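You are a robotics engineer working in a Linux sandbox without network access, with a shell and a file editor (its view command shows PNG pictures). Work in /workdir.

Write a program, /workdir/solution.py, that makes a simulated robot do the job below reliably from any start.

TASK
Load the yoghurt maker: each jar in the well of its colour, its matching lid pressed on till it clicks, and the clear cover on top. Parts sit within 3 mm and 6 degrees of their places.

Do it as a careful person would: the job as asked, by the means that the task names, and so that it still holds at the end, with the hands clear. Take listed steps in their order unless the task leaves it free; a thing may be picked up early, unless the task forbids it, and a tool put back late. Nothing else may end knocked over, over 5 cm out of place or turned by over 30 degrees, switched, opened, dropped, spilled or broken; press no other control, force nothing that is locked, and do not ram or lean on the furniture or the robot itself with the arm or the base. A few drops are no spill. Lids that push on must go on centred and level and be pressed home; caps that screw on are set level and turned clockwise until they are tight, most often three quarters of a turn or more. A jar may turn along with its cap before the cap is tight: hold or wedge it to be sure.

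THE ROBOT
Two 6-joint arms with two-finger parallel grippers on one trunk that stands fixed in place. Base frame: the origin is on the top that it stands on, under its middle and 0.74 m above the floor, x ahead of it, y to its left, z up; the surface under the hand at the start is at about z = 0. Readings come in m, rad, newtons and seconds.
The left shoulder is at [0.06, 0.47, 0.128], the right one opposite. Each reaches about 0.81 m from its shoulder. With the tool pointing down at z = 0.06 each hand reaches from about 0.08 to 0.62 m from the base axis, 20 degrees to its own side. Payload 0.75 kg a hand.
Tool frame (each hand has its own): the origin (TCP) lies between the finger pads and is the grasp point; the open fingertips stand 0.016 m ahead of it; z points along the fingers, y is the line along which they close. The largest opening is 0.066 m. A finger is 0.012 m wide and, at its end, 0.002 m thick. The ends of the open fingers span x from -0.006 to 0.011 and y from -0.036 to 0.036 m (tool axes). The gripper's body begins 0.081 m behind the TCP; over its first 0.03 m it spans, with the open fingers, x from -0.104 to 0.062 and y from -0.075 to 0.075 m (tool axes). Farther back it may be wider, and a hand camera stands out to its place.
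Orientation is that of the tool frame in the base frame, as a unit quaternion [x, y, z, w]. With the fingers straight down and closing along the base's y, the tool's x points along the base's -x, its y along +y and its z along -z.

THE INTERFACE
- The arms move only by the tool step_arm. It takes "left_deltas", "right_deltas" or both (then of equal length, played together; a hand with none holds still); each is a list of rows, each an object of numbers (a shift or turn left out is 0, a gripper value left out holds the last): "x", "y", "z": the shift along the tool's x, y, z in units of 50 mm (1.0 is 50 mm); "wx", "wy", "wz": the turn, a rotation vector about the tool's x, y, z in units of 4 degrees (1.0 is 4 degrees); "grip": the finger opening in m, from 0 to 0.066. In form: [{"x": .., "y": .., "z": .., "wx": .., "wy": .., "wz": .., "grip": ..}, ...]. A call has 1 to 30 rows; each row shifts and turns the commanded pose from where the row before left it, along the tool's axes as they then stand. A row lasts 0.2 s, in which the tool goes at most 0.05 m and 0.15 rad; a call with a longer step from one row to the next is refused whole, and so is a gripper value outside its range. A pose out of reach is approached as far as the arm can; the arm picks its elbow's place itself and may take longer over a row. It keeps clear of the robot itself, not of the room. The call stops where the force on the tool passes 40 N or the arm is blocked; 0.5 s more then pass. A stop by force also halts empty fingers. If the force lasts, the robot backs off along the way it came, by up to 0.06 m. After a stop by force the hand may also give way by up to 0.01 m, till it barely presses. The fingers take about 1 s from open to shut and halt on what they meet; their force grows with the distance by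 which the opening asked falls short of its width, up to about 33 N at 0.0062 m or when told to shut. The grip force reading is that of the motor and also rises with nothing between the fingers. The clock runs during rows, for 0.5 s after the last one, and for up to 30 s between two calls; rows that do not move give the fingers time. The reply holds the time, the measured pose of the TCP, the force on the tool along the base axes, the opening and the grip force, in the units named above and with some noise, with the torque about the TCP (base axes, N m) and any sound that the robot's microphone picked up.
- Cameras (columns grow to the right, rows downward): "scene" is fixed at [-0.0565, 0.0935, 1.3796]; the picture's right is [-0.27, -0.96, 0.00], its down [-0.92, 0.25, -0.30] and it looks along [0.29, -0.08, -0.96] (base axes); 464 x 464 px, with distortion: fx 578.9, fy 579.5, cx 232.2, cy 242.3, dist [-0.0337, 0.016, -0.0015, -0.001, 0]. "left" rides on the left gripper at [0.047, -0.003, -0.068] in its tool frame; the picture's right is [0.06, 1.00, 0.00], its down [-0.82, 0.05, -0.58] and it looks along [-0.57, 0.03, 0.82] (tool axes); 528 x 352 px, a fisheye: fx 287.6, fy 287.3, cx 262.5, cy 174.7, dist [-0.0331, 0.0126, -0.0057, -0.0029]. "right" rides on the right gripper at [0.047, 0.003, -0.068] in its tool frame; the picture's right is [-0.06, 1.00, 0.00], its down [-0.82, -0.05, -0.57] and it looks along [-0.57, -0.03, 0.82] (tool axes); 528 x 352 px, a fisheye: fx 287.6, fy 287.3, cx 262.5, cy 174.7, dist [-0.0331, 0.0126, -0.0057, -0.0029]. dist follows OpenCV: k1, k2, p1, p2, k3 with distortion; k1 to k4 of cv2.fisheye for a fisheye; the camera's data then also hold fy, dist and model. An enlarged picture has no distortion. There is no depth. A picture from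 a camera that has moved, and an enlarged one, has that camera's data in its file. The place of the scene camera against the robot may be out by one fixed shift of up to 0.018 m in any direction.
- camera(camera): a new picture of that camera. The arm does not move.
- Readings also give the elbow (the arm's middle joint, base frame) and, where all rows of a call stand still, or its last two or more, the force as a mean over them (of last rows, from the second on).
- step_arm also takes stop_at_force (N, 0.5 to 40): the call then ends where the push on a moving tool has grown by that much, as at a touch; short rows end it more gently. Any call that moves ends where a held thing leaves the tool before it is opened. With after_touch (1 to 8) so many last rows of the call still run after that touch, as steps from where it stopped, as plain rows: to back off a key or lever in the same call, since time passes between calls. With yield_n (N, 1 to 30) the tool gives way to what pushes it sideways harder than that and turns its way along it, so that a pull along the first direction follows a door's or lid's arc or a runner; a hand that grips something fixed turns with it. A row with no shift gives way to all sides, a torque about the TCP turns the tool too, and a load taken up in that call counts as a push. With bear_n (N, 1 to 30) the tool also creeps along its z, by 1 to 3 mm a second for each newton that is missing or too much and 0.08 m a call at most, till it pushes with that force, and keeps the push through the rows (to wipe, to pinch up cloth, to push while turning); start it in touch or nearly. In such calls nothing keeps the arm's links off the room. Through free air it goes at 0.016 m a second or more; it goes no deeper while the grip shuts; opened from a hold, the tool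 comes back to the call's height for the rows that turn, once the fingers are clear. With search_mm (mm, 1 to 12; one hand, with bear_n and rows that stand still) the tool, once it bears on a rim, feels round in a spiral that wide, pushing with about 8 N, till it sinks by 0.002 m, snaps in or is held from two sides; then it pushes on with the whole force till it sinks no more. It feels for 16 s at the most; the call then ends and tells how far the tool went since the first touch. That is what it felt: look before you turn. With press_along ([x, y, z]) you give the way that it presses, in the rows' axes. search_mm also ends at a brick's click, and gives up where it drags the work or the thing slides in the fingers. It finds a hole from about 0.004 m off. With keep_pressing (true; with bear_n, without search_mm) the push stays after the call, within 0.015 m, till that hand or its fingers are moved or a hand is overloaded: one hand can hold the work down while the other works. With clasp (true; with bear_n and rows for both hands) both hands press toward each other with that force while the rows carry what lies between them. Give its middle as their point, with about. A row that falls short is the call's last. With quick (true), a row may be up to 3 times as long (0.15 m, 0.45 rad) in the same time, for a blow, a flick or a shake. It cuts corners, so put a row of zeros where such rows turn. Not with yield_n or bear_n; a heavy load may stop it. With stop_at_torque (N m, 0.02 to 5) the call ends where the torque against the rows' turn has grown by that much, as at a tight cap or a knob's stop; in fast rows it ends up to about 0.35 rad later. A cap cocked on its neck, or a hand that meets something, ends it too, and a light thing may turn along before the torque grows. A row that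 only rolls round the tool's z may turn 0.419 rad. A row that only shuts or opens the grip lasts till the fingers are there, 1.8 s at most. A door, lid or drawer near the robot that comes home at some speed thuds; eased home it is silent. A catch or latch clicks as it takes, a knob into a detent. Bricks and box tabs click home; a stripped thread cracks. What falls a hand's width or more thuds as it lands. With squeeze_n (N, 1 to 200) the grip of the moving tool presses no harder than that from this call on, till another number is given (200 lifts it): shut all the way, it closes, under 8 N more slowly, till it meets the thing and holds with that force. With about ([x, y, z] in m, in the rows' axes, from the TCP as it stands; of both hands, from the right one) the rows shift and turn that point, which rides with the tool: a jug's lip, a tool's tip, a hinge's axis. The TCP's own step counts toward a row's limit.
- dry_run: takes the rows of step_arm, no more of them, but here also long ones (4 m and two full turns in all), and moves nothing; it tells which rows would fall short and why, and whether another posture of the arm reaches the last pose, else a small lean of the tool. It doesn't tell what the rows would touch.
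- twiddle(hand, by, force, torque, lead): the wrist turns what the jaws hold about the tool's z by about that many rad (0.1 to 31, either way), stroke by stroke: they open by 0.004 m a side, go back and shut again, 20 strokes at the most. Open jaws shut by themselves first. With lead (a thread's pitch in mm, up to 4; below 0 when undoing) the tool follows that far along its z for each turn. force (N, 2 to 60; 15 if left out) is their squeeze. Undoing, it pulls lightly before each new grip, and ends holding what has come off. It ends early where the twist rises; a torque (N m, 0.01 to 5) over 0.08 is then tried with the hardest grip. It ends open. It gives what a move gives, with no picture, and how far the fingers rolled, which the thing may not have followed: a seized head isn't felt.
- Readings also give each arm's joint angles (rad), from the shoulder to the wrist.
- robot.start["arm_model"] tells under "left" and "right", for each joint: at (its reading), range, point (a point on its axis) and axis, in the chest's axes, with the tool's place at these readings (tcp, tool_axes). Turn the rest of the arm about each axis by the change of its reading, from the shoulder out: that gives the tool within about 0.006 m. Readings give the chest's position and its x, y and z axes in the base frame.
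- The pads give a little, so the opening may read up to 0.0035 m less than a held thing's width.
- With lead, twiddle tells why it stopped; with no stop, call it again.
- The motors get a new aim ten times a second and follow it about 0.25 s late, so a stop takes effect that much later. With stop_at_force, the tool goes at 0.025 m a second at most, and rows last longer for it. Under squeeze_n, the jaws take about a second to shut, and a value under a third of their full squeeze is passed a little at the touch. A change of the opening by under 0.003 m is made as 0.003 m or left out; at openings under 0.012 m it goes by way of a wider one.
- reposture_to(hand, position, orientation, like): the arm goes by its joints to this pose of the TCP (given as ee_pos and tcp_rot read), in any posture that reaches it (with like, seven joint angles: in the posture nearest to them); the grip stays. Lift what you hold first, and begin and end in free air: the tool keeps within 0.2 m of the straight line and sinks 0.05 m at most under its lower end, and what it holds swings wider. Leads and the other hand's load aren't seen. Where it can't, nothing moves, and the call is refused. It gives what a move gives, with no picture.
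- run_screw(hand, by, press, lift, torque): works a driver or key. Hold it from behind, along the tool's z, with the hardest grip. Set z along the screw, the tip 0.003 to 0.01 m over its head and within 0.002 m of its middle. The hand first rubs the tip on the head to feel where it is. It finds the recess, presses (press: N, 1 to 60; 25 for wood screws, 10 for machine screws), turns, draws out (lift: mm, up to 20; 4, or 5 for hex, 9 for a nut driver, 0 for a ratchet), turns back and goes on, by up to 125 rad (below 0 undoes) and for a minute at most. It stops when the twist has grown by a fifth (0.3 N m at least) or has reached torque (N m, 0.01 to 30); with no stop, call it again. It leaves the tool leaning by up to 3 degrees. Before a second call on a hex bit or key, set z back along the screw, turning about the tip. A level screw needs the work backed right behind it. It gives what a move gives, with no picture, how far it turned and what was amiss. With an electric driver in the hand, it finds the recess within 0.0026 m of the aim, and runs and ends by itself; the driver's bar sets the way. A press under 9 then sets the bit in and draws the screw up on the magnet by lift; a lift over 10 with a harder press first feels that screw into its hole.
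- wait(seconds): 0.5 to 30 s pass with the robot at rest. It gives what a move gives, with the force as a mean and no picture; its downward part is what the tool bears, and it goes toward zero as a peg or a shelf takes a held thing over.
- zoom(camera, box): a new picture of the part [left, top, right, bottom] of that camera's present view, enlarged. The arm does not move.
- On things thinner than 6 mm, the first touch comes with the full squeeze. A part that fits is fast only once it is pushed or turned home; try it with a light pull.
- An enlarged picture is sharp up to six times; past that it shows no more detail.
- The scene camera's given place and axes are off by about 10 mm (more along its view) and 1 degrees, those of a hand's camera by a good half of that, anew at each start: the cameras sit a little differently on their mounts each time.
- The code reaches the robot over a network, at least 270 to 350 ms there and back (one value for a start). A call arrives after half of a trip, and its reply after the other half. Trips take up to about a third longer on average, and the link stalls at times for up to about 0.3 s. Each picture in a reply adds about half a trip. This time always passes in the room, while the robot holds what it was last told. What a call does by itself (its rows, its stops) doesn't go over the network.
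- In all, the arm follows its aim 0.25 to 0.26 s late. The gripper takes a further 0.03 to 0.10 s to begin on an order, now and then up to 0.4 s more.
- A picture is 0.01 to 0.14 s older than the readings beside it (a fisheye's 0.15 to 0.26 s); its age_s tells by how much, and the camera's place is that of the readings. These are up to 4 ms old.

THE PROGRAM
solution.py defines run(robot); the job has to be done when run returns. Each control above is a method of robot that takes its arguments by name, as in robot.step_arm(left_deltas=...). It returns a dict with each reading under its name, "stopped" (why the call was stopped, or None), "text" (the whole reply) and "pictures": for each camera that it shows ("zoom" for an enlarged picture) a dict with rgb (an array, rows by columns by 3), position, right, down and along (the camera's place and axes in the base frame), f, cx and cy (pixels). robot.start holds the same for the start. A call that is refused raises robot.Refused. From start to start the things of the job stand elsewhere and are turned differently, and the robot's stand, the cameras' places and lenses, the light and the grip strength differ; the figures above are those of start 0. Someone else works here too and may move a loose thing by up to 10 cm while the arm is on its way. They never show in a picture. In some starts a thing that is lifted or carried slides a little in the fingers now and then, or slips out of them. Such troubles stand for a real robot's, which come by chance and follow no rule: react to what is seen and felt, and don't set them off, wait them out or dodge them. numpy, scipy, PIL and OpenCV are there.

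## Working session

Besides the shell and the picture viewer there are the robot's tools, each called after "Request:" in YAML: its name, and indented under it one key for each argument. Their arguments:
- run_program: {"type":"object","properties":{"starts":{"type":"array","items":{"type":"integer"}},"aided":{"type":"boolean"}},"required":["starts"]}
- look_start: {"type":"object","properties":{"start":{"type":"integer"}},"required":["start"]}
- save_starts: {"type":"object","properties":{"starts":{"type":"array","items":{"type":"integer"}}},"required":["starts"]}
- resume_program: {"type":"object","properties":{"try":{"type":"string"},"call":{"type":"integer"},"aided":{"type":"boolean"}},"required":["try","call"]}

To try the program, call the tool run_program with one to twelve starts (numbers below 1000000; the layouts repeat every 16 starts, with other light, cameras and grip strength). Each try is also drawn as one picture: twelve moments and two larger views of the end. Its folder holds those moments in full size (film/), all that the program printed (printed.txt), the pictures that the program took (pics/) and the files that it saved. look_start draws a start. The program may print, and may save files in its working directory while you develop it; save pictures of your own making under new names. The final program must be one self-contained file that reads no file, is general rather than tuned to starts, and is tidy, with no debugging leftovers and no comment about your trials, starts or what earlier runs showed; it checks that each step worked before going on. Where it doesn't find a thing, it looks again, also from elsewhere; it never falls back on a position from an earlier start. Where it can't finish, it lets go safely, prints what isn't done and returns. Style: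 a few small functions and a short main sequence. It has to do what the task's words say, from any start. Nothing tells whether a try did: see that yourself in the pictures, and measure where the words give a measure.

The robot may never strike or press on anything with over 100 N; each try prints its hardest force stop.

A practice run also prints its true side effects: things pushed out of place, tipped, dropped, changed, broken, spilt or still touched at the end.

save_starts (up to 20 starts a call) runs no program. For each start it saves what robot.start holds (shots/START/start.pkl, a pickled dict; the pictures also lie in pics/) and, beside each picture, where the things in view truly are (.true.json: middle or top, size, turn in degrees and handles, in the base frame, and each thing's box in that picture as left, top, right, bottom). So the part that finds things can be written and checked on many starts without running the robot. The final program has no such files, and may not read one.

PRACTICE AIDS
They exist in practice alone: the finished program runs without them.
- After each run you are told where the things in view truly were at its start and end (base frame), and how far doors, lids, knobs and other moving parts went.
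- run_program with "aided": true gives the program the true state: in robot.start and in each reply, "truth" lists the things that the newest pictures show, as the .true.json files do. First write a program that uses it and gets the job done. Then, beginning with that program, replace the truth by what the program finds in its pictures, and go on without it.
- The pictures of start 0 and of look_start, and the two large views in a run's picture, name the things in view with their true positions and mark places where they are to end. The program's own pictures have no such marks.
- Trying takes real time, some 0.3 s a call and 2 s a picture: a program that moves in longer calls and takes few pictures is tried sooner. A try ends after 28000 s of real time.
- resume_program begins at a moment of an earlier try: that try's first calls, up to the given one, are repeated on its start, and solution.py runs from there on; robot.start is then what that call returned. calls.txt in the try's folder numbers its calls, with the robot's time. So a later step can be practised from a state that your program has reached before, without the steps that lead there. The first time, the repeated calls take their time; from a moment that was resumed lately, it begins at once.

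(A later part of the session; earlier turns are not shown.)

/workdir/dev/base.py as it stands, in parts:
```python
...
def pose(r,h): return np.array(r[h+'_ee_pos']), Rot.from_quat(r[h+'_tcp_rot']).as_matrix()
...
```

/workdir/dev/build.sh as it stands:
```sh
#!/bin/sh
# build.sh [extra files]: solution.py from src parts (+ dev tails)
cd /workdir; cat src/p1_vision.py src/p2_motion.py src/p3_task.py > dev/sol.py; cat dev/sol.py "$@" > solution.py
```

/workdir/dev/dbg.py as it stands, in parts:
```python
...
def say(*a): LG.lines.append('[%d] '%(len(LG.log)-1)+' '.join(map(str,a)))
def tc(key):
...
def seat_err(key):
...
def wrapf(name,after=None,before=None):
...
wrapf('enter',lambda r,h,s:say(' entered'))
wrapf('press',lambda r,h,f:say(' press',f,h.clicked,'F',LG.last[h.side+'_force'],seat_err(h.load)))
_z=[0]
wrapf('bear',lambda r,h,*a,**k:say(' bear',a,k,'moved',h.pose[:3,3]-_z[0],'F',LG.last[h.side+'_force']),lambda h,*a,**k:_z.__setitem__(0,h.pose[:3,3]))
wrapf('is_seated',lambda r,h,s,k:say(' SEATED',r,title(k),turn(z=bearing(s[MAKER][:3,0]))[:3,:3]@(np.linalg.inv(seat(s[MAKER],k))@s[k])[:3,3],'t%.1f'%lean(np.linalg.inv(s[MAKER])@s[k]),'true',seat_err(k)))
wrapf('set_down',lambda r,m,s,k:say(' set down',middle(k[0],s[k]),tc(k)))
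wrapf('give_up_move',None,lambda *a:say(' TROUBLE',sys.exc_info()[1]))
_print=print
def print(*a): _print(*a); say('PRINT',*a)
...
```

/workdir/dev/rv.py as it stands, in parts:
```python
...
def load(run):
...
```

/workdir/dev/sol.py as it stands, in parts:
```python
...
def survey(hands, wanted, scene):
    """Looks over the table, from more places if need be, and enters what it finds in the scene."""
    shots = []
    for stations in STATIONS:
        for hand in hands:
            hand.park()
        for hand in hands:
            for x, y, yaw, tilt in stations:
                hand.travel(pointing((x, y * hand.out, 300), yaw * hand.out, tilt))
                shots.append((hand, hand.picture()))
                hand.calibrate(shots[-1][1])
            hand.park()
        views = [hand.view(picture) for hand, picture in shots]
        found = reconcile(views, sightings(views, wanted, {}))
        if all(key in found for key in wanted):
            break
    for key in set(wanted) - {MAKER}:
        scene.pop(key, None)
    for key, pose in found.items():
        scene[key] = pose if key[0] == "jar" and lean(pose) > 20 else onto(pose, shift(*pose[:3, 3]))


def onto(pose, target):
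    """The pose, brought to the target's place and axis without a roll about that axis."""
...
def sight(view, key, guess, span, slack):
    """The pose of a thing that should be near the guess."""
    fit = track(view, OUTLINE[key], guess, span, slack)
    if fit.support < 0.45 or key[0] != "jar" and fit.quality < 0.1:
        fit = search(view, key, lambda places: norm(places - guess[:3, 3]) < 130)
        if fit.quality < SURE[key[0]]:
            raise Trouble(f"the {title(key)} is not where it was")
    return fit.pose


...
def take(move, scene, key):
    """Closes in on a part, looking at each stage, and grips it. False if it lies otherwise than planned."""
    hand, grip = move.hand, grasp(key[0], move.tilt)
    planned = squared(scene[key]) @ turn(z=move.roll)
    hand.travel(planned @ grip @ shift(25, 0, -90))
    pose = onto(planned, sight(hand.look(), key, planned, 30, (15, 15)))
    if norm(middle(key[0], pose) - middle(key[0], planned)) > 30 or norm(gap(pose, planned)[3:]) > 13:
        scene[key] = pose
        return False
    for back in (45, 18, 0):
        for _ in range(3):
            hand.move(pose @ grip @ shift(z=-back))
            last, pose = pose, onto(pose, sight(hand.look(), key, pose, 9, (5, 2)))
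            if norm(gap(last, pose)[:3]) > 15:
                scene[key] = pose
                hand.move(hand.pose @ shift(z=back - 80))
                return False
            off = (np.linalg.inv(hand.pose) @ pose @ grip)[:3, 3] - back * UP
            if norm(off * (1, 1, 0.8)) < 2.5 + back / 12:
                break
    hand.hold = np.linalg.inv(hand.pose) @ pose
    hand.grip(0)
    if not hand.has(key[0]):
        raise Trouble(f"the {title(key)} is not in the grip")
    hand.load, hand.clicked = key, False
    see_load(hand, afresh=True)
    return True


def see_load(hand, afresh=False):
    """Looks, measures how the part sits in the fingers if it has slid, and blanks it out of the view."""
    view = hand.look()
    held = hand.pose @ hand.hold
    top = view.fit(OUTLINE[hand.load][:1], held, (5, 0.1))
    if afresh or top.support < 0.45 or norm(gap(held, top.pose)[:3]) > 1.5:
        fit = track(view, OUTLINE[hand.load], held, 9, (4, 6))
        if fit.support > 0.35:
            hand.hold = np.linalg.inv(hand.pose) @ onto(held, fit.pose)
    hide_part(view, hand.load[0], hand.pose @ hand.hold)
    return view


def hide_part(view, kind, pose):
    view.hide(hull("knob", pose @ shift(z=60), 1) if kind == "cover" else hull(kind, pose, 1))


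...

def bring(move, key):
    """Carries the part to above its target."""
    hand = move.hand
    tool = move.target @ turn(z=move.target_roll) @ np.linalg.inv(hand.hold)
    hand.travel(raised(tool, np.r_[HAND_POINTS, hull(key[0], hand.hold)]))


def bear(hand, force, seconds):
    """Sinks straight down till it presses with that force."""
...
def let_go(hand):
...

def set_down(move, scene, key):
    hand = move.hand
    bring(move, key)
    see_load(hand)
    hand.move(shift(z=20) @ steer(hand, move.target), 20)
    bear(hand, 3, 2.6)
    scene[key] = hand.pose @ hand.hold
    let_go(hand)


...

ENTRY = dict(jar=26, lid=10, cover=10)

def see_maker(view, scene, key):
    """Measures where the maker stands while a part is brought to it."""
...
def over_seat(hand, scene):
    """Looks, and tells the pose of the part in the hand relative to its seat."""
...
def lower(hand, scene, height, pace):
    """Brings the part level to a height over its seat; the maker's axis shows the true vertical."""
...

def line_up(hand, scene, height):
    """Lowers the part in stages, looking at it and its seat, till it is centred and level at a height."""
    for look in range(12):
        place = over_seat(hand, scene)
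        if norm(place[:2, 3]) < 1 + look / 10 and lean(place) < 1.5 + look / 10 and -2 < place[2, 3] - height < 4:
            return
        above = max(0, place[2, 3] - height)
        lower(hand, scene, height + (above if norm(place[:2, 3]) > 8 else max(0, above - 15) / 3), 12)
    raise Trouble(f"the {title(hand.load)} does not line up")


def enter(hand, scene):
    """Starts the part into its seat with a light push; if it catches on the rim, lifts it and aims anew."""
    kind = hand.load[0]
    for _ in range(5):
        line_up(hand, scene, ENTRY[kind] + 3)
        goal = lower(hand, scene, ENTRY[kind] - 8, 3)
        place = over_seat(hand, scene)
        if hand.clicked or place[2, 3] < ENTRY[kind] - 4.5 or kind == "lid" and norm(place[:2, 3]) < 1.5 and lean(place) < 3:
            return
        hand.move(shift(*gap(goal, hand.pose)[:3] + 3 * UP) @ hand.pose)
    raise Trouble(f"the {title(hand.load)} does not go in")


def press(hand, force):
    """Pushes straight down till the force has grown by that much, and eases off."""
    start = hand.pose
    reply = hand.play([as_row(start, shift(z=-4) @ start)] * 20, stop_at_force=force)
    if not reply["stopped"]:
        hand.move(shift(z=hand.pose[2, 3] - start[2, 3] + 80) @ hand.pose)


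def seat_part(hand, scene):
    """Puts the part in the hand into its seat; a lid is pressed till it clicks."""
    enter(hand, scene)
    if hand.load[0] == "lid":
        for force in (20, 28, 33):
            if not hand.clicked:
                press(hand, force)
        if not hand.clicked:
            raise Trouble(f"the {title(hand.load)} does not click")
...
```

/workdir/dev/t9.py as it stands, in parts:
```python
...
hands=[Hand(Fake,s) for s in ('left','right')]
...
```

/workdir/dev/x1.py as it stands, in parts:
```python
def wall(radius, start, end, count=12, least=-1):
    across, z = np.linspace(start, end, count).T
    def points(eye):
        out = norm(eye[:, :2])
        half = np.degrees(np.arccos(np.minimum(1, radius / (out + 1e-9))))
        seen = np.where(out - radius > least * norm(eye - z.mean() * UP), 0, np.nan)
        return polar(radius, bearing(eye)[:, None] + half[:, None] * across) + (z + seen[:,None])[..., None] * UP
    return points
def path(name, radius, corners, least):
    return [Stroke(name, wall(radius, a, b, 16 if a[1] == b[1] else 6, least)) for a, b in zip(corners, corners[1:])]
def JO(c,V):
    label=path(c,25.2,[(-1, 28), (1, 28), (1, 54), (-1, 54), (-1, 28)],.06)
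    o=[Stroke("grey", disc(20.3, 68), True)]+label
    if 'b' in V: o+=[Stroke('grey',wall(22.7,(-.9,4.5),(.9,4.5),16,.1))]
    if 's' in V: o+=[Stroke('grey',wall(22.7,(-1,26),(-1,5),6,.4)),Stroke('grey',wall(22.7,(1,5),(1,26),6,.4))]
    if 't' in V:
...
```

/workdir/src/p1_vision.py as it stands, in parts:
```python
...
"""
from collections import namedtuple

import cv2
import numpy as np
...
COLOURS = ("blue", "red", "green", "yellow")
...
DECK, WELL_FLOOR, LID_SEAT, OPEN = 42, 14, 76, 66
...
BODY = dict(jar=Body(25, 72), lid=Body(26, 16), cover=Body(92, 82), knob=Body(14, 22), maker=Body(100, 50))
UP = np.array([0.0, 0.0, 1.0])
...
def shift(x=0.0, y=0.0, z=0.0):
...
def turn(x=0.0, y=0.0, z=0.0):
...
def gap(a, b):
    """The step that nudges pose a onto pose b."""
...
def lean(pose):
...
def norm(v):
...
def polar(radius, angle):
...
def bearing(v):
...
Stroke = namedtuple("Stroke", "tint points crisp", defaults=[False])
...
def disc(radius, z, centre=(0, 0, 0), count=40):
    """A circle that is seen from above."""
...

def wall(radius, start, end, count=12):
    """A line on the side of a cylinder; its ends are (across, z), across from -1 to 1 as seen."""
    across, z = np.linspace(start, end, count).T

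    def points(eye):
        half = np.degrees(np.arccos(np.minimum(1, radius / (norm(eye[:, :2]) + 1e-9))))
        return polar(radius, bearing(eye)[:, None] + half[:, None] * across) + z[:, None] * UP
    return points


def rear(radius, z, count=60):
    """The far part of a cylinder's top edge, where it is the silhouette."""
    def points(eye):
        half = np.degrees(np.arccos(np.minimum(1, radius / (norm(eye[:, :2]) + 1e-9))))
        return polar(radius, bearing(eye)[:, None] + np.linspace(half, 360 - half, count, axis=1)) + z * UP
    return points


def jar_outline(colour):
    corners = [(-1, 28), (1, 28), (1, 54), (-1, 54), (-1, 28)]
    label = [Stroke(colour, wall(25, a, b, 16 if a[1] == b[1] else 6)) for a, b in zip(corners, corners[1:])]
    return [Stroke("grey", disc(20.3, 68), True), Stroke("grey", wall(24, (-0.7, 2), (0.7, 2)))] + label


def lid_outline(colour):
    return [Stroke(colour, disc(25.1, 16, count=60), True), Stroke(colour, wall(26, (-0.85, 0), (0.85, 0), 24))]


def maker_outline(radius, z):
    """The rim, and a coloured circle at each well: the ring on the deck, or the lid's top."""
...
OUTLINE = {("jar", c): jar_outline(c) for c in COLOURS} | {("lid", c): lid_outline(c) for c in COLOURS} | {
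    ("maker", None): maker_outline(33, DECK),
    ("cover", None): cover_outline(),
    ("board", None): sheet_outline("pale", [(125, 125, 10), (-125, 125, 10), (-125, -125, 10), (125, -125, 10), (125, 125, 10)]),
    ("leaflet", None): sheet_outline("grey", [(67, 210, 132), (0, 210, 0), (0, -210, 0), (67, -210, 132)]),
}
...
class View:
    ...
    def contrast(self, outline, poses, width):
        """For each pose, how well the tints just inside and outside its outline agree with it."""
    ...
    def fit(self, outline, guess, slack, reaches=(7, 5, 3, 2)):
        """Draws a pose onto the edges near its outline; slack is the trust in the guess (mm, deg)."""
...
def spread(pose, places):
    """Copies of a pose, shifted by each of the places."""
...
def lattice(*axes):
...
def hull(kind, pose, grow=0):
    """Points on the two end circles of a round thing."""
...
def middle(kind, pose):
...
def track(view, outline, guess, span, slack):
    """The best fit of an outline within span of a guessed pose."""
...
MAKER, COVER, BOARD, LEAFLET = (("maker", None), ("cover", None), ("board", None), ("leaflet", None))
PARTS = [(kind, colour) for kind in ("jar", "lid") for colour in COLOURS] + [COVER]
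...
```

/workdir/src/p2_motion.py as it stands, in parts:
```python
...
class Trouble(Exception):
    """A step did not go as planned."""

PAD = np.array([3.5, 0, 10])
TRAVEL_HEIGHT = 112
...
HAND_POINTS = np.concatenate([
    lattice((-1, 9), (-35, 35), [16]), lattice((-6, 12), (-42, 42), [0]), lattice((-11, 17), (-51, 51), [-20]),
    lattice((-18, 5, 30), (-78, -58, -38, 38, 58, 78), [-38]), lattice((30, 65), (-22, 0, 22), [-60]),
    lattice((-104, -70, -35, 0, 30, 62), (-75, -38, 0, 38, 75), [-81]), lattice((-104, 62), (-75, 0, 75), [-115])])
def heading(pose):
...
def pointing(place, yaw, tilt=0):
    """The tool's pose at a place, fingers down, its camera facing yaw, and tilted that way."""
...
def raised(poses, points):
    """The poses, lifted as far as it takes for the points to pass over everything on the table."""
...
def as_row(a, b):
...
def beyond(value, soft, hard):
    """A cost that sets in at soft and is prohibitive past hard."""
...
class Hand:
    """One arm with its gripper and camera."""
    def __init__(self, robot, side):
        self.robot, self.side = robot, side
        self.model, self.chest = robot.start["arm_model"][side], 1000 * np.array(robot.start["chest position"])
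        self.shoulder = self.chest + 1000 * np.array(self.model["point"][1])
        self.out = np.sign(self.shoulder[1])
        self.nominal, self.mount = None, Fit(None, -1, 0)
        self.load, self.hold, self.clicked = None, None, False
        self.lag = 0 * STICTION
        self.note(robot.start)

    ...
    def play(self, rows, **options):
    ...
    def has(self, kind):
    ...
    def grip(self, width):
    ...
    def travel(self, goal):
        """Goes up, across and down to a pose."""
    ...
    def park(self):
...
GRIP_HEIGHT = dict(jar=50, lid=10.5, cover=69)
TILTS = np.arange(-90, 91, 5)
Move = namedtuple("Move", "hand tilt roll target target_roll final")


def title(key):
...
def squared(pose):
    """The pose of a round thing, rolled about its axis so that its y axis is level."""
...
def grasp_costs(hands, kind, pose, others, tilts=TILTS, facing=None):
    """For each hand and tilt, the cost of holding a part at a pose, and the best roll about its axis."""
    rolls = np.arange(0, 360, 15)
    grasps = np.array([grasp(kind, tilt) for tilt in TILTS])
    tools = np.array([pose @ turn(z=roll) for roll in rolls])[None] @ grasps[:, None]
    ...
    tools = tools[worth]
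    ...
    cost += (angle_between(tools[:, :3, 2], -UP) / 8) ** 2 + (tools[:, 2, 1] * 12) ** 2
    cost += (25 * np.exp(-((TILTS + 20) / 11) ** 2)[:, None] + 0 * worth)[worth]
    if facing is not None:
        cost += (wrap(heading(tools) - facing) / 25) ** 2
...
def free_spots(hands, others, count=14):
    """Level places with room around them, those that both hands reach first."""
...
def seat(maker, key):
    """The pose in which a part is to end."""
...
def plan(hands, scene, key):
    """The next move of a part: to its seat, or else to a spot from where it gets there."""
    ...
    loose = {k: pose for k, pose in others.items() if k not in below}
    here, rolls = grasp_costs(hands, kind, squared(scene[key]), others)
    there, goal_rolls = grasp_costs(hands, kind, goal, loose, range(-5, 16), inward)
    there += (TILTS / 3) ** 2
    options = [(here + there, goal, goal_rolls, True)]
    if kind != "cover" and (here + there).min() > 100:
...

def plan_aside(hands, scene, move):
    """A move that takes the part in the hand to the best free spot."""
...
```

```bash
cd /workdir && python - <<'E'
import re
p=open('src/p1_vision.py').read()
old=p[p.index("def wall(radius"):p.index("def rear(radius")]
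new='''def wall(radius, start, end, count=12, least=-1):
    """A line on the side of a cylinder, its ends (across, z) with across from -1 to 1 as seen.

    It doesn't count where the eye grazes the side at less than least (a sine)."""
    across, z = np.linspace(start, end, count).T

    def points(eye):
        out = norm(eye[:, :2])
        half = np.degrees(np.arccos(np.minimum(1, radius / (out + 1e-9))))
        seen = np.where(out - radius > least * norm(eye - z.mean() * UP), 0, np.nan)
        return polar(radius, bearing(eye)[:, None] + half[:, None] * across) + (z + seen[:, None])[..., None] * UP
    return points


'''
p=p.replace(old,new)
old=p[p.index("def jar_outline"):p.index("def lid_outline")]
new='''def jar_outline(colour):
    """The yoghurt's surface, the label, and the yoghurt's sides and foot."""
    corners = [(-1, 28), (1, 28), (1, 54), (-1, 54), (-1, 28)]
    label = [Stroke(colour, wall(25.2, a, b, 16 if a[1] == b[1] else 6, 0.06)) for a, b in zip(corners, corners[1:])]
    brim = wall(20.3, (0.9, 68), (-0.9, 68), 14, 0.3)
    yoghurt = [wall(22.7, (-0.9, 4.5), (0.9, 4.5), 16, 0.1), wall(22.7, (-1, 26), (-1, 5), 6, 0.4), wall(22.7, (1, 5), (1, 26), 6, 0.4),
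               lambda eye: brim(eye) + np.where(eye[:, 2] - 68 < 0.1 * norm(eye), 0, np.nan)[:, None, None]]
    return [Stroke("grey", disc(20.3, 68), True)] + label + [Stroke("grey", points) for points in yoghurt]


'''
p=p.replace(old,new)
open('src/p1_vision.py','w').write(p)
E
dev/build.sh dev/dbg.py; cat > dev/x2.py <<'E'
RE=(7,5,3,2)
def near(hold,a=9):
    return np.array([shift(*PAD)@turn(y=p)@shift(x,0,z)@shift(*-PAD)@hold for p,x,z in lattice(np.arange(-a,a+1,3),np.arange(-8,9,2),np.arange(-10,11,2))])
def hold_fit2(v,key,hold):
    O=OUTLINE[key]; P=v.tool@near(hold); order=np.argsort(-v.contrast([s for s in O if s.tint in COLOURS] or O,P,W))
    return max((v.fit(O,P[i],SL,RE) for i in order[:COUNT]),key=lambda f:f.support)
hold_fit=hold_fit2; W=3; SL=(4,6)
E
for k in jar lid; do X="exec(open('dev/x2.py').read())" python dev/bh.py $k; done;  X="exec(open('dev/x2.py').read());hold_fit=lambda v,key,hold:track(v,OUTLINE[key],v.tool@hold,9,(4,6))" python dev/bh.py lid; cat dev/mkbench.py
```

```text
t<10 out   186 med [-0.8 -0.1 -0.5  1.2] |90| [10.1  1.6  9.4  6.1] max [13.   4.3 20.  12. ] s [29.7 37.6 52.7] q [0.5 3.6]
t>=10 out  95 med [-0.   0.1 -0.  -0.1] |90| [1.5 0.9 0.9 0.8] max [4.5 2.5 2.2 1.7] s [62.9 68.9 75.3] q [10.3 34.4]
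t<10 in    20 med [-1.7  0.2  3.7  3.5] |90| [ 8.6  1.3 10.4  6.4] max [ 9.7  2.1 13.6 10.5] s [31.  34.2 49.5] q [1.5 3.1]
t>=10 in   5 med [0.1 0.6 0.2 0.3] |90| [0.6 0.9 0.3 0.6] max [0.7 1.1 0.3 0.7] s [63.1 63.7 66.3] q [22.8 25.4]
t<10 out   31 med [ 0.  -0.4 -1.5  1.5] |90| [2.9 1.  4.1 6.5] max [3.2 1.2 5.8 7.9] s [64.3 64.8 75. ] q [25.2 43.9]
t>=10 out  39 med [-0.4  0.1 -0.4 -0. ] |90| [1.5 1.  2.7 8.4] max [ 2.1  1.4  4.2 10.7] s [47.9 61.8 87. ] q [32.2 50.7]
t<10 in    36 med [-0.1 -0.3 -1.  -0.1] |90| [1.2 0.8 2.5 6.7] max [2.7 1.6 4.3 7.5] s [62.  67.8 76.4] q [28.4 43.1]
t>=10 in   39 med [ 0.  -0.1 -0.1 -0.3] |90| [1.2 0.9 3.  8.4] max [1.3 1.3 3.5 9.8] s [45.1 62.2 87. ] q [29.1 50.6]
t<10 out   31 med [ 0.1 -0.4 -1.1 -0.4] |90| [2.6 0.8 4.1 6.4] max [3.6 1.4 5.4 7.1] s [60.6 61.4 74.6] q [11.9 42.1]
t>=10 out  39 med [-0.5  0.  -0.1 -0.5] |90| [1.5 0.8 0.8 1.1] max [2.1 1.  1.9 1.9] s [77.1 81.4 88.4] q [36.5 52. ]
t<10 in    36 med [-0.1 -0.2 -0.5 -0.5] |90| [3.  0.8 3.2 6.1] max [4.6 2.4 5.4 7.6] s [54.5 59.6 77.1] q [11.9 40.7]
t>=10 in   39 med [-0.4 -0.1  0.2 -0.6] |90| [1.  0.9 1.  1.1] max [1.4 1.3 4.3 1.4] s [78.6 82.8 88.2] q [43.1 50.2]
"""collect held-part pictures with the maker in view + truth -> dev/bench.pkl (index only)"""
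import sys,re; sys.path.insert(0,'/workdir/dev')
from rv import *
B=[]
for run in sorted(os.path.basename(r) for a in sys.argv[1:] for r in glob.glob(f'/workdir/runs/{a}*')):
    log,notes=load(run); plans=[(int(m[1]),int(m[2])) for l in open(f'/workdir/runs/{run}/trace.txt') for m in [re.match(r'\[(\d+)\] PLAN .* tilt (-?\d+) ',l)] if m]
    last=-1; cnt=0
    for n in notes:
        if n[1]!='over': continue
        i,key=n[0],n[2]; p,tilt=[x for x in plans if x[0]<i][-1]
        cnt=cnt+1 if p==last else 0; last=p
        if cnt>5 and cnt%4: continue
        v,fits=view_at(log,notes,i)
        try: M=see_maker(v,{MAKER:dict(fits)[MAKER].pose},key) if 0 else dict(fits)[MAKER].pose
        except Trouble: continue
        m=v.truth['yoghurt maker']; t=v.truth[NAMES[key]]; MT=shift(*1000*np.array(m['centre'][:2]))@turn(z=m['yaw'])
        hide_part(v,key[0],n[3][0])
        if key!=COVER:
            for other in PARTS[:PARTS.index(key)]: hide_part(v,other[0],seat(M,other))
            M=v.fit(OUTLINE[MAKER],M,(5,3),(3,2,2)).pose
        true=carry(M@np.linalg.inv(MT),1000*np.array([t['centre']]))[0]
        sc=[x for x in notes if x[1]=='scene']; nom,mt=([x for x in sc if x[0]<=i])[-1][3][v.side=='right']
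        pic=dict(v.pic); pic['rgb']=cv2.imencode('.png',pic['rgb'])[1]
        B.append(dict(run=run,i=i,key=key,tilt=tilt,pic=pic,cam=(nom,mt[0],v.width),M=M,centre=true,lean=t['tilt'],old=n[3][0],plan=p,h=1000*t['centre'][2]-middle(key[0],seat(np.eye(4),key))[2]))
pickle.dump(B,open('/workdir/dev/bench.pkl','wb')); print(len(B))
```

```bash
cd /workdir && cat >> dev/x2.py <<'E'
def hold_fit4(v,key,hold,B=0.05):
    O=OUTLINE[key]; P=v.tool@near(hold,A); order=np.argsort(-v.contrast([s for s in O if s.tint in COLOURS] or O,P,W))
    f0=v.fit(O,v.tool@hold,SL,RE)
    f=max((v.fit(O,P[i],SL,RE) for i in order[:COUNT]),key=lambda f:f.support)
    return f if f.support>f0.support+B else f0
E
for A in 0 9; do for k in jar lid; do echo A=$A $k; X="exec(open('dev/x2.py').read());A=$A;hold_fit=hold_fit4" python dev/bh.py $k | grep '>='; done; done
```

```text
A=0 jar
t>=10 out  95 med [-0.   0.1  0.  -0.1] |90| [1.4 0.9 0.8 0.8] max [4.5 2.5 2.2 1.7] s [59.8 67.5 74.7] q [10.6 34.3]
t>=10 in   5 med [0.1 0.6 0.2 0.3] |90| [0.6 0.9 0.3 0.6] max [0.7 1.1 0.3 0.7] s [62.4 63.5 67.1] q [22.3 24.8]
A=0 lid
t>=10 out  39 med [-0.5  0.  -0.1 -0.5] |90| [1.5 0.8 0.8 1.1] max [2.1 1.  1.9 1.9] s [77.1 80.  88.4] q [36.5 51.7]
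t>=10 in   39 med [-0.4 -0.1  0.1 -0.6] |90| [1.  0.9 1.  1.1] max [1.4 1.3 4.3 1.4] s [78.6 82.2 88.2] q [43.1 49.9]
A=9 jar
t>=10 out  95 med [-0.   0.1  0.  -0.1] |90| [1.4 0.9 0.8 0.8] max [4.5 2.5 2.2 1.7] s [59.8 67.  74.7] q [10.6 34.3]
t>=10 in   5 med [0.1 0.6 0.2 0.3] |90| [0.6 0.9 0.3 0.6] max [0.7 1.1 0.3 0.7] s [62.4 63.5 67.1] q [22.3 24.8]
A=9 lid
t>=10 out  39 med [-0.5  0.  -0.1 -0.5] |90| [1.5 0.8 0.9 1.2] max [ 2.1  1.   4.2 10.7] s [73.6 80.  88.4] q [36.5 52. ]
t>=10 in   39 med [-0.4 -0.1  0.1 -0.6] |90| [1.  0.9 1.  1.1] max [1.3 1.3 4.3 1.4] s [78.6 82.2 88.2] q [43.1 49.9]
```

```bash
cd /workdir && cat >> dev/x2.py <<'E'
def hold_fit5(v,key,hold,B=0.05):
    O=OUTLINE[key]; held=v.tool@hold; steps=np.arange(-9,9.1,3); P=spread(held,lattice(steps,steps,steps)); order=np.argsort(-v.contrast([s for s in O if s.tint in COLOURS] or O,P,3.5))
    f0=v.fit(O,held,SL,RE)
    f=max((v.fit(O,P[i],SL,RE) for i in order[:2]),key=lambda f:f.quality)
    return f if f.support>f0.support+B else f0
def off(f,d):
    return lambda v,key,hold:f(v,key,shift(*d)@hold)
E
for d in "0,0,0" "0,0,6" "0,0,-6" "5,0,0" "-5,0,4"; do for f in "hold_fit4" "hold_fit5" "lambda v,key,hold:track(v,OUTLINE[key],v.tool@hold,9,(4,6))"; do echo "$d ${f:0:9}" $(X="exec(open('dev/x2.py').read());A=0;hold_fit=off($f,($d))" python dev/bh.py jar | grep '>=10 out'| cut -c40-); done; done; grep -h "track cover" runs/014_start{9,11,12,13}/trace.txt | cut -c1-60 | awk '{printf "%s%s/%s ",$1,$4,$5}'; grep -h -A1 "PLAN cover" runs/014_start9/trace.txt
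```

```text
0,0,0 hold_fit4 |90| [1.4 0.9 0.8 0.8] max [4.5 2.5 2.2 1.7] s [59.8 67.5 74.7] q [10.6 34.3]
0,0,0 hold_fit5 |90| [1.4 0.9 0.8 0.8] max [4.5 2.5 2.2 1.7] s [59.8 67. 74.7] q [10.6 34.3]
0,0,0 lambda v, |90| [1.4 0.9 0.8 0.8] max [4.5 2.5 2.2 1.7] s [59.8 68.6 75.3] q [10.6 34.5]
0,0,6 hold_fit4 |90| [1.5 0.9 0.8 0.8] max [4.5 2.5 2.2 1.7] s [58.4 68.1 75.6] q [10.3 34.3]
0,0,6 hold_fit5 |90| [1.5 0.9 1. 0.8] max [4.5 2.5 2.2 1.6] s [53.8 66.4 75.3] q [10.2 34. ]
0,0,6 lambda v, |90| [1.5 0.9 0.8 0.9] max [4.5 2.5 2.2 2. ] s [44.8 68.1 75.6] q [ 7. 34.6]
0,0,-6 hold_fit4 |90| [1.6 0.9 1. 1.1] max [4.5 2.4 7.7 2.7] s [42.9 66.3 74.7] q [ 9.4 33.9]
0,0,-6 hold_fit5 |90| [1.6 0.9 1. 1.1] max [4.5 2.4 8.1 2.7] s [36.3 65.7 75.3] q [ 1.2 33.9]
0,0,-6 lambda v, |90| [1.7 0.9 1.1 1.1] max [4.5 2.5 8.1 2.6] s [40.2 66. 75.6] q [ 1.2 34. ]
5,0,0 hold_fit4 |90| [1.4 0.9 0.9 0.8] max [4.5 2.5 2.2 1.7] s [55.7 67.6 75.3] q [10.3 34.3]
5,0,0 hold_fit5 |90| [1.5 0.9 0.9 0.9] max [7.2 2.4 4.4 3. ] s [25. 67.5 75.3] q [ 1.4 34.5]
5,0,0 lambda v, |90| [1.5 0.9 0.8 0.8] max [4.6 2.6 2. 1.7] s [40.7 68.2 75.3] q [10. 34.8]
-5,0,4 hold_fit4 |90| [1.5 0.9 0.9 0.8] max [4.5 2.5 2.2 1.7] s [55.7 67.6 75.3] q [10.3 34.3]
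-5,0,4 hold_fit5 |90| [1.4 0.9 0.8 0.9] max [4.5 2.5 2.2 4.3] s [41.9 67.6 75.6] q [ 1.1 34.3]
-5,0,4 lambda v, |90| [1.4 0.9 0.8 0.9] max [4.5 2.5 2.2 2. ] s [45.3 68.1 75.6] q [ 1.3 34.3]
[415]s69/q49 [417]s69/q40 [419]s82/q53 [421]s86/q55 [423]s90/q52 [441]s70/q42 [427]s81/q52 [429]s80/q35 [431]s80/q49 [433]s89/q54 [435]s90/q52 [453]s76/q43 [404]s75/q51 [406]s70/q30 [408]s78/q45 [410]s79/q46 [412]s89/q47 [430]s66/q34 [419]s68/q52 [421]s70/q43 [423]s80/q49 [425]s88/q55 [427]s92/q52 [451]s75/q55 [453]s70/q45 [455]s75/q45 [457]s90/q60 [459]s91/q54 [475]s70/q32 [413] PLAN cover right tilt 0 roll 0 to [252.3 -86.5  38.9] final cost [2.  0.9]
[415]   track cover s69 q49 [-11.4  11.5  -3.2   1.5   2.8  -0. ]
```

```bash
cd /workdir && python - <<'E'
p=open('src/p2_motion.py').read()
p=p.replace('''        self.load, self.hold, self.clicked = None, None, False
''','''        self.load, self.hold, self.tilt, self.clicked = None, None, 0, False
''')
p=p.replace('''TILTS = np.arange(-90, 91, 5)
''','''TILTS = np.arange(-90, 91, 5)
SEAT_TILTS = dict(jar=(15, 10, 20), lid=(10, 15), cover=(0, 5, -5, 10, 15))
''')
p=p.replace('''    cost += (25 * np.exp(-((TILTS + 20) / 11) ** 2)[:, None] + 0 * worth)[worth]
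''','''    cost += (25 * np.exp(-((TILTS + 15) / 18) ** 4)[:, None] * (kind == "jar") + 0 * worth)[worth]
''')
p=p.replace('''    here, rolls = grasp_costs(hands, kind, squared(scene[key]), others)
    there, goal_rolls = grasp_costs(hands, kind, goal, loose, range(-5, 16), inward)
    there += (TILTS / 3) ** 2
''','''    inside = norm(scene[key][:2, 3] - scene[MAKER][:2, 3]) < BODY["maker"].radius
    here, rolls = grasp_costs(hands, kind, squared(scene[key]), loose if inside else others)
    there, goal_rolls = grasp_costs(hands, kind, goal, loose, SEAT_TILTS[kind], inward)
    there += ((TILTS - SEAT_TILTS[kind][0]) / 2) ** 2
''')
old=p[p.index("def plan_aside"):]
new='''def plan_aside(hands, scene, hand):
    """A move that takes the part in the hand to the best free spot."""
    at = hands.index(hand), list(TILTS).index(hand.tilt)
    others = {k: pose for k, pose in scene.items() if k != hand.load}
    options = []
    for spot, room in zip(*free_spots(hands, others)):
        costs, rolls = grasp_costs(hands, hand.load[0], spot, others, [hand.tilt])
        options.append((costs[at] + beyond(-room, -100, -50), Move(hand, hand.tilt, 0, spot, rolls[at], False)))
    return min(options, key=lambda option: option[0])[1]
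'''
p=p.replace(old,new)
open('src/p2_motion.py','w').write(p)
E
dev/build.sh dev/dbg.py; (python dev/t9.py 0 1 2 3 4 5 6 7 > /tmp/a.txt & python dev/t9.py 8 9 10 11 12 13 14 15 > /tmp/b.txt; wait); cat /tmp/a.txt /tmp/b.txt
```

```text
0 0 9s  |jb L10:121(150,75) R15:16 |jr L10:115(150,75) R15:8 |jg L10:112(150,75) R15:8 |jy L20:36 |lb L15:129 R10:22 |lr R15:28 |lg L0:112 R10:12 |ly L15:37 |c  R0:0
1 0 12s  |jb L20:77 |jr L25:153(150,-90) R15:29 |jg L10:111(165,-30) R15:7 |jy L10:117(165,-60) R15:12 |lb L0:107 R10:7 |lr L5:136 R10:35 |lg L0:108 R10:8 |ly L-5:112 R10:10 |c  R0:0
2 0 6s  |jb L55:181(495,195) L15:11 |jr R15:19 |jg R20:46 |jy L10:132(330,0) R15:17 |lb L10:31 |lr L15:38 |lg L10:146 R10:23 |ly L-20:177 R10:27 |c  R0:0
2 1 1s  |jb L60:233(495,195) L15:11
3 0 11s  |jb L20:23 |jr L10:130(150,60) R15:23 |jg L10:117(150,60) R15:10 |jy L10:123(150,60) R15:15 |lb L15:24 |lr L0:128 R10:28 |lg L0:111 R10:11 |ly L-10:113 R10:11 |c  R0:0
4 0 8s  |jb L20:43 |jr L20:133(135,75) R15:18 |jg L20:133(135,75) R15:18 |jy L20:44 |lb L15:58 |lr L-10:123 R15:20 |lg L0:118 R15:18 |ly L15:44 |c  R0:0
5 0 8s  |jb L20:27 |jr L70:310(64,124 ly) L55:245(120,90) R15:37 |jg L20:154(120,90) R15:37 |jy L15:13 |lb L15:38 |lr L0:112 R10:12 |lg L0:112 R10:12 |ly L10:12 |c  R0:0
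6 0 1s  |jb L10:20 |jr L15:42 |jg L15:13 |jy L15:11 |lb L10:5 |lr L15:54 |lg L10:22 |ly L10:8 |c  R10:33
7 0 4s  |jb L-90:243(126,165 ly) L-45:193(90,165) L15:7 |jr L15:61 |jg L15:12 |jy L15:13 |lb L10:9 |lr L15:72 |lg L10:23 |ly L10:12 |c  R10:42
7 1 1s  |jb L-45:187(90,165) L15:7
8 0 11s  |jb L90:405(79,-109 ly) R-45:244(90,-195) R15:18 |jr L10:113(165,0) R15:8 |jg L10:113(165,0) R15:8 |jy L20:72 |lb L15:83 |lr L0:113 R10:13 |lg L0:112 R10:12 |ly L15:112 |c  R0:0
8 1 1s  |jb L55:275(90,-195) R15:18
9 0 7s  |jb L-45:185(90,195) L15:7 |jr L15:51 |jg L20:133(135,75) R15:18 |jy L20:105 |lb L10:6 |lr L15:47 |lg L0:122 R15:19 |ly L15:99 |c  R0:0
9 1 3s  |jb L90:263(79,109 ly) L-45:186(90,195) L15:7
10 0 11s  |jb L10:128(150,75) R15:18 |jr L10:112(150,75) R15:8 |jg L10:112(150,75) R15:8 |jy L20:48 |lb L0:122 R10:22 |lr L15:115 R10:8 |lg L0:108 R10:8 |ly L15:50 |c  R0:0
11 0 10s  |jb L90:264(64,175 ly) R-45:195(90,-195) R15:17 |jr L20:148(150,15) R20:25 |jg L30:143(105,-135) R15:7 |jy L20:27 |lb L15:66 |lr L-5:134 R15:34 |lg L-5:134 R15:34 |ly L15:24 |c  R0:0
11 1 3s  |jb L-85:244(115,124 ly) L55:219(90,-255) R15:17
12 0 10s  |jb L20:159(150,0) R15:32 |jr L20:153(150,0) R15:26 |jg L20:153(150,0) R15:26 |jy L-45:209(90,165) L20:23 |lb L-5:177 R15:75 |lr R15:31 |lg L0:111 R10:11 |ly L15:19 |c  R0:0
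12 1 1s  |jy L55:246(90,165) L20:18
13 0 9s  |jb L-45:245(135,75) R15:25 |jr L10:113(165,0) R15:8 |jg L10:113(165,0) R15:8 |jy L20:28 |lb L5:131 R10:30 |lr L5:115 R10:14 |lg L0:111 R10:11 |ly L15:26 |c  R0:0
13 1 1s  |jb L55:193(90,-195) R15:14
14 0 5s  |jb L60:245(480,270) L15:7 |jr L20:99 |jg L20:60 |jy L10:37 |lb L-15:126 L10:17 |lr L15:114 |lg L15:54 |ly L10:87 |c  R0:0
14 1 3s  |jb L-80:255(480,234 ly) L-45:178(450,330) L15:7
15 0 2s  |jb L15:15 |jr L20:66 |jg L15:13 |jy L15:11 |lb L10:22 |lr L15:74 |lg L10:22 |ly L-15:114 L10:8 |c  R10:47
```

```bash
cd /workdir && python - <<'E'
p=open('src/p2_motion.py').read()
p=p.replace('''(kind == "jar") + 0 * worth)''','''(kind != "cover") + 0 * worth)''')
open('src/p2_motion.py','w').write(p)
p=open('src/p3_task.py').read()
p=p.replace('''    if fit.support < 0.45 or key[0] != "jar" and fit.quality < 0.1:
''','''    if fit.support < (0.35 if key[0] == "jar" else 0.45) or key[0] != "jar" and fit.quality < 0.1:
''')
p=p.replace('''    hand.load, hand.clicked = key, False
''','''    hand.load, hand.tilt, hand.clicked = key, move.tilt, False
''')
old=p[p.index("def see_load"):p.index("def hide_part")]
new='''def see_load(hand, afresh=False):
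    """Looks, measures how the part sits in the fingers if it has slid, and blanks it out of the view."""
    view, outline = hand.look(), OUTLINE[hand.load]
    held = hand.pose @ hand.hold
    known = 0 if afresh else view.fit(outline, held, (0.1, 0.1), (2,)).support
    fit = track(view, outline, held, 9, (4, 6))
    if fit.support > max(0.5, known + 0.08):
        hand.hold = np.linalg.inv(hand.pose) @ onto(held, fit.pose)
    hide_part(view, hand.load[0], hand.pose @ hand.hold)
    return view


'''
p=p.replace(old,new)
p=p.replace('''def bring(move, key):
    """Carries the part to above its target."""
    hand = move.hand
    tool = move.target @ turn(z=move.target_roll) @ np.linalg.inv(hand.hold)
    hand.travel(raised(tool, np.r_[HAND_POINTS, hull(key[0], hand.hold)]))
''','''def bring(move):
    """Carries the part in the hand to above its target."""
    hand = move.hand
    tool = move.target @ turn(z=move.target_roll) @ np.linalg.inv(hand.hold)
    hand.travel(raised(tool, np.r_[HAND_POINTS, hull(hand.load[0], hand.hold)]))
''')
p=p.replace('''def set_down(move, scene, key):
    hand = move.hand
    bring(move, key)
''','''def set_down(move, scene):
    hand = move.hand
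    bring(move)
''')
p=p.replace("    scene[key] = hand.pose @ hand.hold\n    let_go","    scene[hand.load] = hand.pose @ hand.hold\n    let_go")
p=p.replace("ENTRY = dict(jar=26, lid=10, cover=10)","ENTRY = dict(jar=26, lid=9, cover=8)\nHOME = dict(jar=12, cover=4)")
old=p[p.index("def line_up"):]
new='''def line_up(hand, scene, height):
    """Lowers the part in stages, looking at it and its seat, till it is centred and level at a height."""
    for look in range(12):
        place = over_seat(hand, scene)
        above, aside = max(0, place[2, 3] - height), norm(place[:2, 3])
        if aside < 1.1 + look / 8 and lean(place) < 1.5 + look / 8 and above < 3:
            return
        lower(hand, scene, height + (above if aside > 8 else max(0, above - 15) / 3), 12)
    raise Trouble(f"the {title(hand.load)} does not line up")


def enter(hand, scene):
    """Starts the part into its seat with a light push; if it catches on the rim, lifts it and aims anew."""
    kind = hand.load[0]
    for _ in range(5):
        line_up(hand, scene, ENTRY[kind] + 4.5)
        goal = lower(hand, scene, ENTRY[kind] - 8, 3)
        place = over_seat(hand, scene)
        if hand.clicked or place[2, 3] < ENTRY[kind] - 4 or kind == "lid" and norm(place[:2, 3]) < 1.5 and lean(place) < 3:
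            return
        hand.move(shift(*gap(goal, hand.pose)[:3] + 3 * UP) @ hand.pose)
    raise Trouble(f"the {title(hand.load)} does not go in")


def settle(hand, scene):
    """Lowers a jar or the cover till its seat bears it."""
    for force in (4, 6, 8):
        lower(hand, scene, 2, 4)
        bear(hand, force, 1.4)
        if over_seat(hand, scene)[2, 3] < HOME[hand.load[0]]:
            return
    raise Trouble(f"the {title(hand.load)} does not go home")


def press(hand, force):
    """Pushes straight down till the force has grown by that much, and eases off."""
    start, rows = hand.pose, int(0.7 * force)
    reply = hand.play([as_row(start, shift(z=-4) @ start)] * rows, stop_at_force=force)
    if not reply["stopped"]:
        hand.move(shift(z=hand.pose[2, 3] - start[2, 3] + 4 * rows) @ hand.pose)


def press_with_fingertips(hand, lid, force):
    """Presses on the middle of a lid that lies on its jar."""
    hand.grip(0)
    for height in (30, 4):
        hand.move(pointing(lid[:3, 3] + (BODY["lid"].height + height) * UP, heading(hand.pose), hand.tilt) @ shift(*-TIP))
    press(hand, force)
    let_go(hand)


def check_seated(hand, scene, key):
    """Looks whether a part that was let go has stayed in its seat."""
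    view = hand.look()
    fit = track(view, OUTLINE[key], seat(scene[MAKER], key), 12, (5, 2))
    hide_part(view, key[0], fit.pose)
    scene[MAKER], scene[key] = see_maker(view, scene, key), fit.pose
    place = np.linalg.inv(seat(scene[MAKER], key)) @ fit.pose
    if fit.support < 0.2 or fit.support > 0.5 and (norm(place[:3, 3]) > 10 or lean(place) > 15):
        raise Trouble(f"the {title(key)} is not in its seat")


def seat_part(move, scene):
    """Puts the part in the hand into its seat and lets go; a lid is pressed till it clicks."""
    hand, key = move.hand, move.hand.load
    bring(move)
    enter(hand, scene)
    if key[0] != "lid":
        settle(hand, scene)
    hand.load = None
    if key[0] == "lid" and not hand.clicked:
        press(hand, 20)
    let_go(hand)
    check_seated(hand, scene, key)
    for force in (25, 33):
        if key[0] == "lid" and not hand.clicked:
            press_with_fingertips(hand, scene[key], force)
            check_seated(hand, scene, key)
    return key[0] != "lid" or hand.clicked


# ---------------------------------------------------------------- the job

def install(hands, scene, key):
    """Gets a part into its seat, by way of free spots where it has to be stood up or handed over."""
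    for _ in range(8):
        move = plan(hands, scene, key)
        hands[1 - hands.index(move.hand)].park()
        if not take(move, scene, key):
            continue
        if not move.final:
            set_down(move, scene)
        elif seat_part(move, scene):
            return
    raise Trouble(f"the {title(key)} does not get into its seat")


def empty_hands(hands, scene):
    """Leaves the hands open and clear, with what they still hold set down on a free spot."""
    for hand in hands:
        if hand.load and hand.has(hand.load[0]):
            set_down(plan_aside(hands, scene, hand), scene)
        elif hand.width < OPEN - 3 or hand.pose[2, 3] < 200:
            let_go(hand)
        hand.park()


def run(robot):
    hands, scene = [Hand(robot, side) for side in ("left", "right")], {}
    todo, setbacks = list(PARTS), 0
    while todo and setbacks < 5:
        try:
            empty_hands(hands, scene)
            survey(hands, todo + [MAKER, BOARD, LEAFLET], scene)
            while todo:
                install(hands, scene, todo[0])
                todo, setbacks = todo[1:], 0
        except (Trouble, robot.Refused) as trouble:
            print("Setback:", trouble)
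            setbacks += 1
    for _ in range(2):
        with suppress(Trouble, robot.Refused):
            empty_hands(hands, scene)
    print("Not done: " + ", ".join(map(title, todo)) if todo else "The yoghurt maker is loaded.")
'''
p=p.replace(old,new)
p=p.replace('''        for hand in hands:
            hand.park()
        for hand in hands:
            for x''','''        for hand in hands:
            for x''')
open('src/p3_task.py','w').write(p)
p=open('src/p2_motion.py').read()
p=p.replace("PAD = np.array([3.5, 0, 10])","PAD, TIP = np.array([3.5, 0, 10]), np.array([3.5, 0, 16])")
open('src/p2_motion.py','w').write(p)
p=open('src/p1_vision.py').read()
p=p.replace("from collections import namedtuple\n","from collections import namedtuple\nfrom contextlib import suppress\n")
open('src/p1_vision.py','w').write(p)
p=open('dev/dbg.py').read()
p=p.replace("""wrapf('is_seated',lambda r,h,s,k:say(' SEATED',r,title(k)""","""wrapf('check_seated',lambda r,h,s,k:say(' SEATED',title(k)""")
p=p.replace("""wrapf('set_down',lambda r,m,s,k:say(' set down',middle(k[0],s[k]),tc(k)))
wrapf('give_up_move',None,lambda *a:say(' TROUBLE',sys.exc_info()[1]))""","""_k=[0]
wrapf('set_down',lambda r,m,s:say(' set down',middle(_k[0][0],s[_k[0]]),tc(_k[0])),lambda m,s:_k.__setitem__(0,m.hand.load))
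wrapf('see_load',lambda r,h,**k:None if _k[0] is h.hold else say('  HOLD',gap(_k[0],h.hold)),lambda h,**k:None) if 0 else 0
_h=[0]
wrapf('see_load',lambda r,h,**k:None if _h[0] is h.hold or k else say('  HOLD',gap(_h[0],h.hold)),lambda h,**k:_h.__setitem__(0,h.hold))""")
p=p.replace("""wrapf('see_load',lambda r,h,**k:None if _k[0] is h.hold else say('  HOLD',gap(_k[0],h.hold)),lambda h,**k:None) if 0 else 0\n""","")
p=p.replace("""say(' press',f,h.clicked,'F',LG.last[h.side+'_force'],seat_err(h.load))""","""say(' press',f,h.clicked,'F',LG.last[h.side+'_force'])""")
open('dev/dbg.py','w').write(p)
E
dev/build.sh dev/dbg.py; python -m pyflakes dev/sol.py 2>/dev/null; python -c "import ast;ast.parse(open('/workdir/solution.py').read())"; grep -h -B1 -A3 " press " runs/014_start{9,4}/trace.txt | cut -c1-200 | head -60
```

```text
[273]    ! step_arm stopped in row 12 (left hand): the force on the tool changed by as much as was asked; the commanded pose now l snap
[273]  press 20 True F [-2.0, 9.1, -2.3] [-0.7 -0.9  0. ] t0
[277]   track blue lid s81 q51 [-0.  -0.2  0.8  0.2  1.2 -0. ]
[277]   track maker s77 q46 [ 1.4 -0.5  0.7  0.   0.1 -0. ]
[277]  SEATED True blue lid [-1.4  0.3  0.3] t1.2 true [-0.7  0.1  0. ] t0
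--
[304]    ! step_arm stopped in row 13 (left hand): the force on the tool changed by as much as was asked; the commanded pose now l snap
[304]  press 20 True F [0.9, -2.6, 2.0] [ 0.1 -1.3  1. ] t1
[308]   track red lid s71 q51 [ 1.  -1.2  0.9 -0.1  0.2 -0. ]
[308]   track maker s65 q26 [ 1.5 -0.2  0.8  0.2 -0.2  0. ]
[308]  SEATED True red lid [-0.2 -0.8 -0.1] t0.6 true [-0.9 -1.3  0. ] t0
--
[360]    ! step_arm stopped in row 6 (right hand): the force on the tool changed by as much as was asked; the commanded pose now l snap
[360]  press 20 True F [1.8, 0.9, 2.0] [0.7 0.9 0. ] t0
[364]   track green lid s74 q43 [-1.5  1.2  0.9 -0.7 -1.2  0. ]
[364]   track maker s73 q37 [-3.   0.2  1.  -0.  -0.   0. ]
[364]  SEATED True green lid [1.3 0.9 0.2] t1.5 true [0.7 0.9 0. ] t0
--
[409]    ! step_arm stopped in row 5 (right hand): the force on the tool changed by as much as was asked; the commanded pose now l snap
[409]  press 20 True F [-1.3, -0.9, -0.9] [0.9 1.3 0. ] t0
[413]   track yellow lid s72 q66 [-1.9  1.1 -1.7  5.8 -5.6 -0.2]
[413]   track maker s72 q37 [-3.6 -0.4 -0.3 -0.1  0.2 -0. ]
[413]  SEATED True yellow lid [ 1.3  1.6 -1.4] t8.3 true [-0.1  1.3  0. ] t0
--
[541]    ! step_arm stopped in row 8 (left hand): the force on the tool changed by as much as was asked; the commanded pose now li snap
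[541]  press 20 True F [-7.2, 11.9, -4.9] [ 0.7 -1.4  1. ] t1
[545]   track blue lid s77 q52 [-2.1 -1.6  1.6  0.5 -0.2 -0. ]
[545]   track maker s75 q43 [-2.4 -1.9  1.1  0.  -0.1  0. ]
[545]  SEATED True blue lid [0.  0.3 0.7] t0.7 true [ 0.7 -0.4  0. ] t0
--
[593]    ! step_arm stopped in row 7 (right hand): the force on the tool changed by as much as was asked; the commanded pose now l snap
[593]  press 20 True F [-3.8, -3.5, -2.8] [-1.4  0.3  0. ] t0
[597]   track red lid s71 q45 [-0.9 -2.4 -2.  -0.4 -0.1  0. ]
[597]   track maker s70 q34 [ 0.4 -2.2 -0.2  0.  -0.1  0. ]
[597]  SEATED True red lid [-0.9  0.3 -1.7] t0.3 true [-1.4 -0.7  0. ] t0
--
[647]    ! step_arm stopped in row 6 (right hand): the force on the tool changed by as much as was asked; the commanded pose now l None
[647]  press 20 False F [-0.6, -1.5, -0.2] [0.3 0.4 1. ] t1
[648]    ! step_arm stopped in row 10 (right hand): the force on the tool changed by as much as was asked; the commanded pose now  None
[648]  press 28 False F [0.1, -0.7, -1.6] [-0.7  1.4  1. ] t0
[649]    ! step_arm stopped in row 13 (right hand): the force on the tool changed by as much as was asked; the commanded pose now  None
[649]  TROUBLE the green lid left the hand
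[651] PRINT Starting afresh: the green lid left the hand
```

```bash
cd /workdir && sed -i 's/int(0.7 \* force)/int(0.8 * force)/' src/p3_task.py && cat > dev/exp_tip.py <<'E'

_p=press
def press(hand,force):
    if force!=20: _p(hand,force)
E
dev/build.sh dev/dbg.py dev/exp_tip.py
```

```text
(no output)
```

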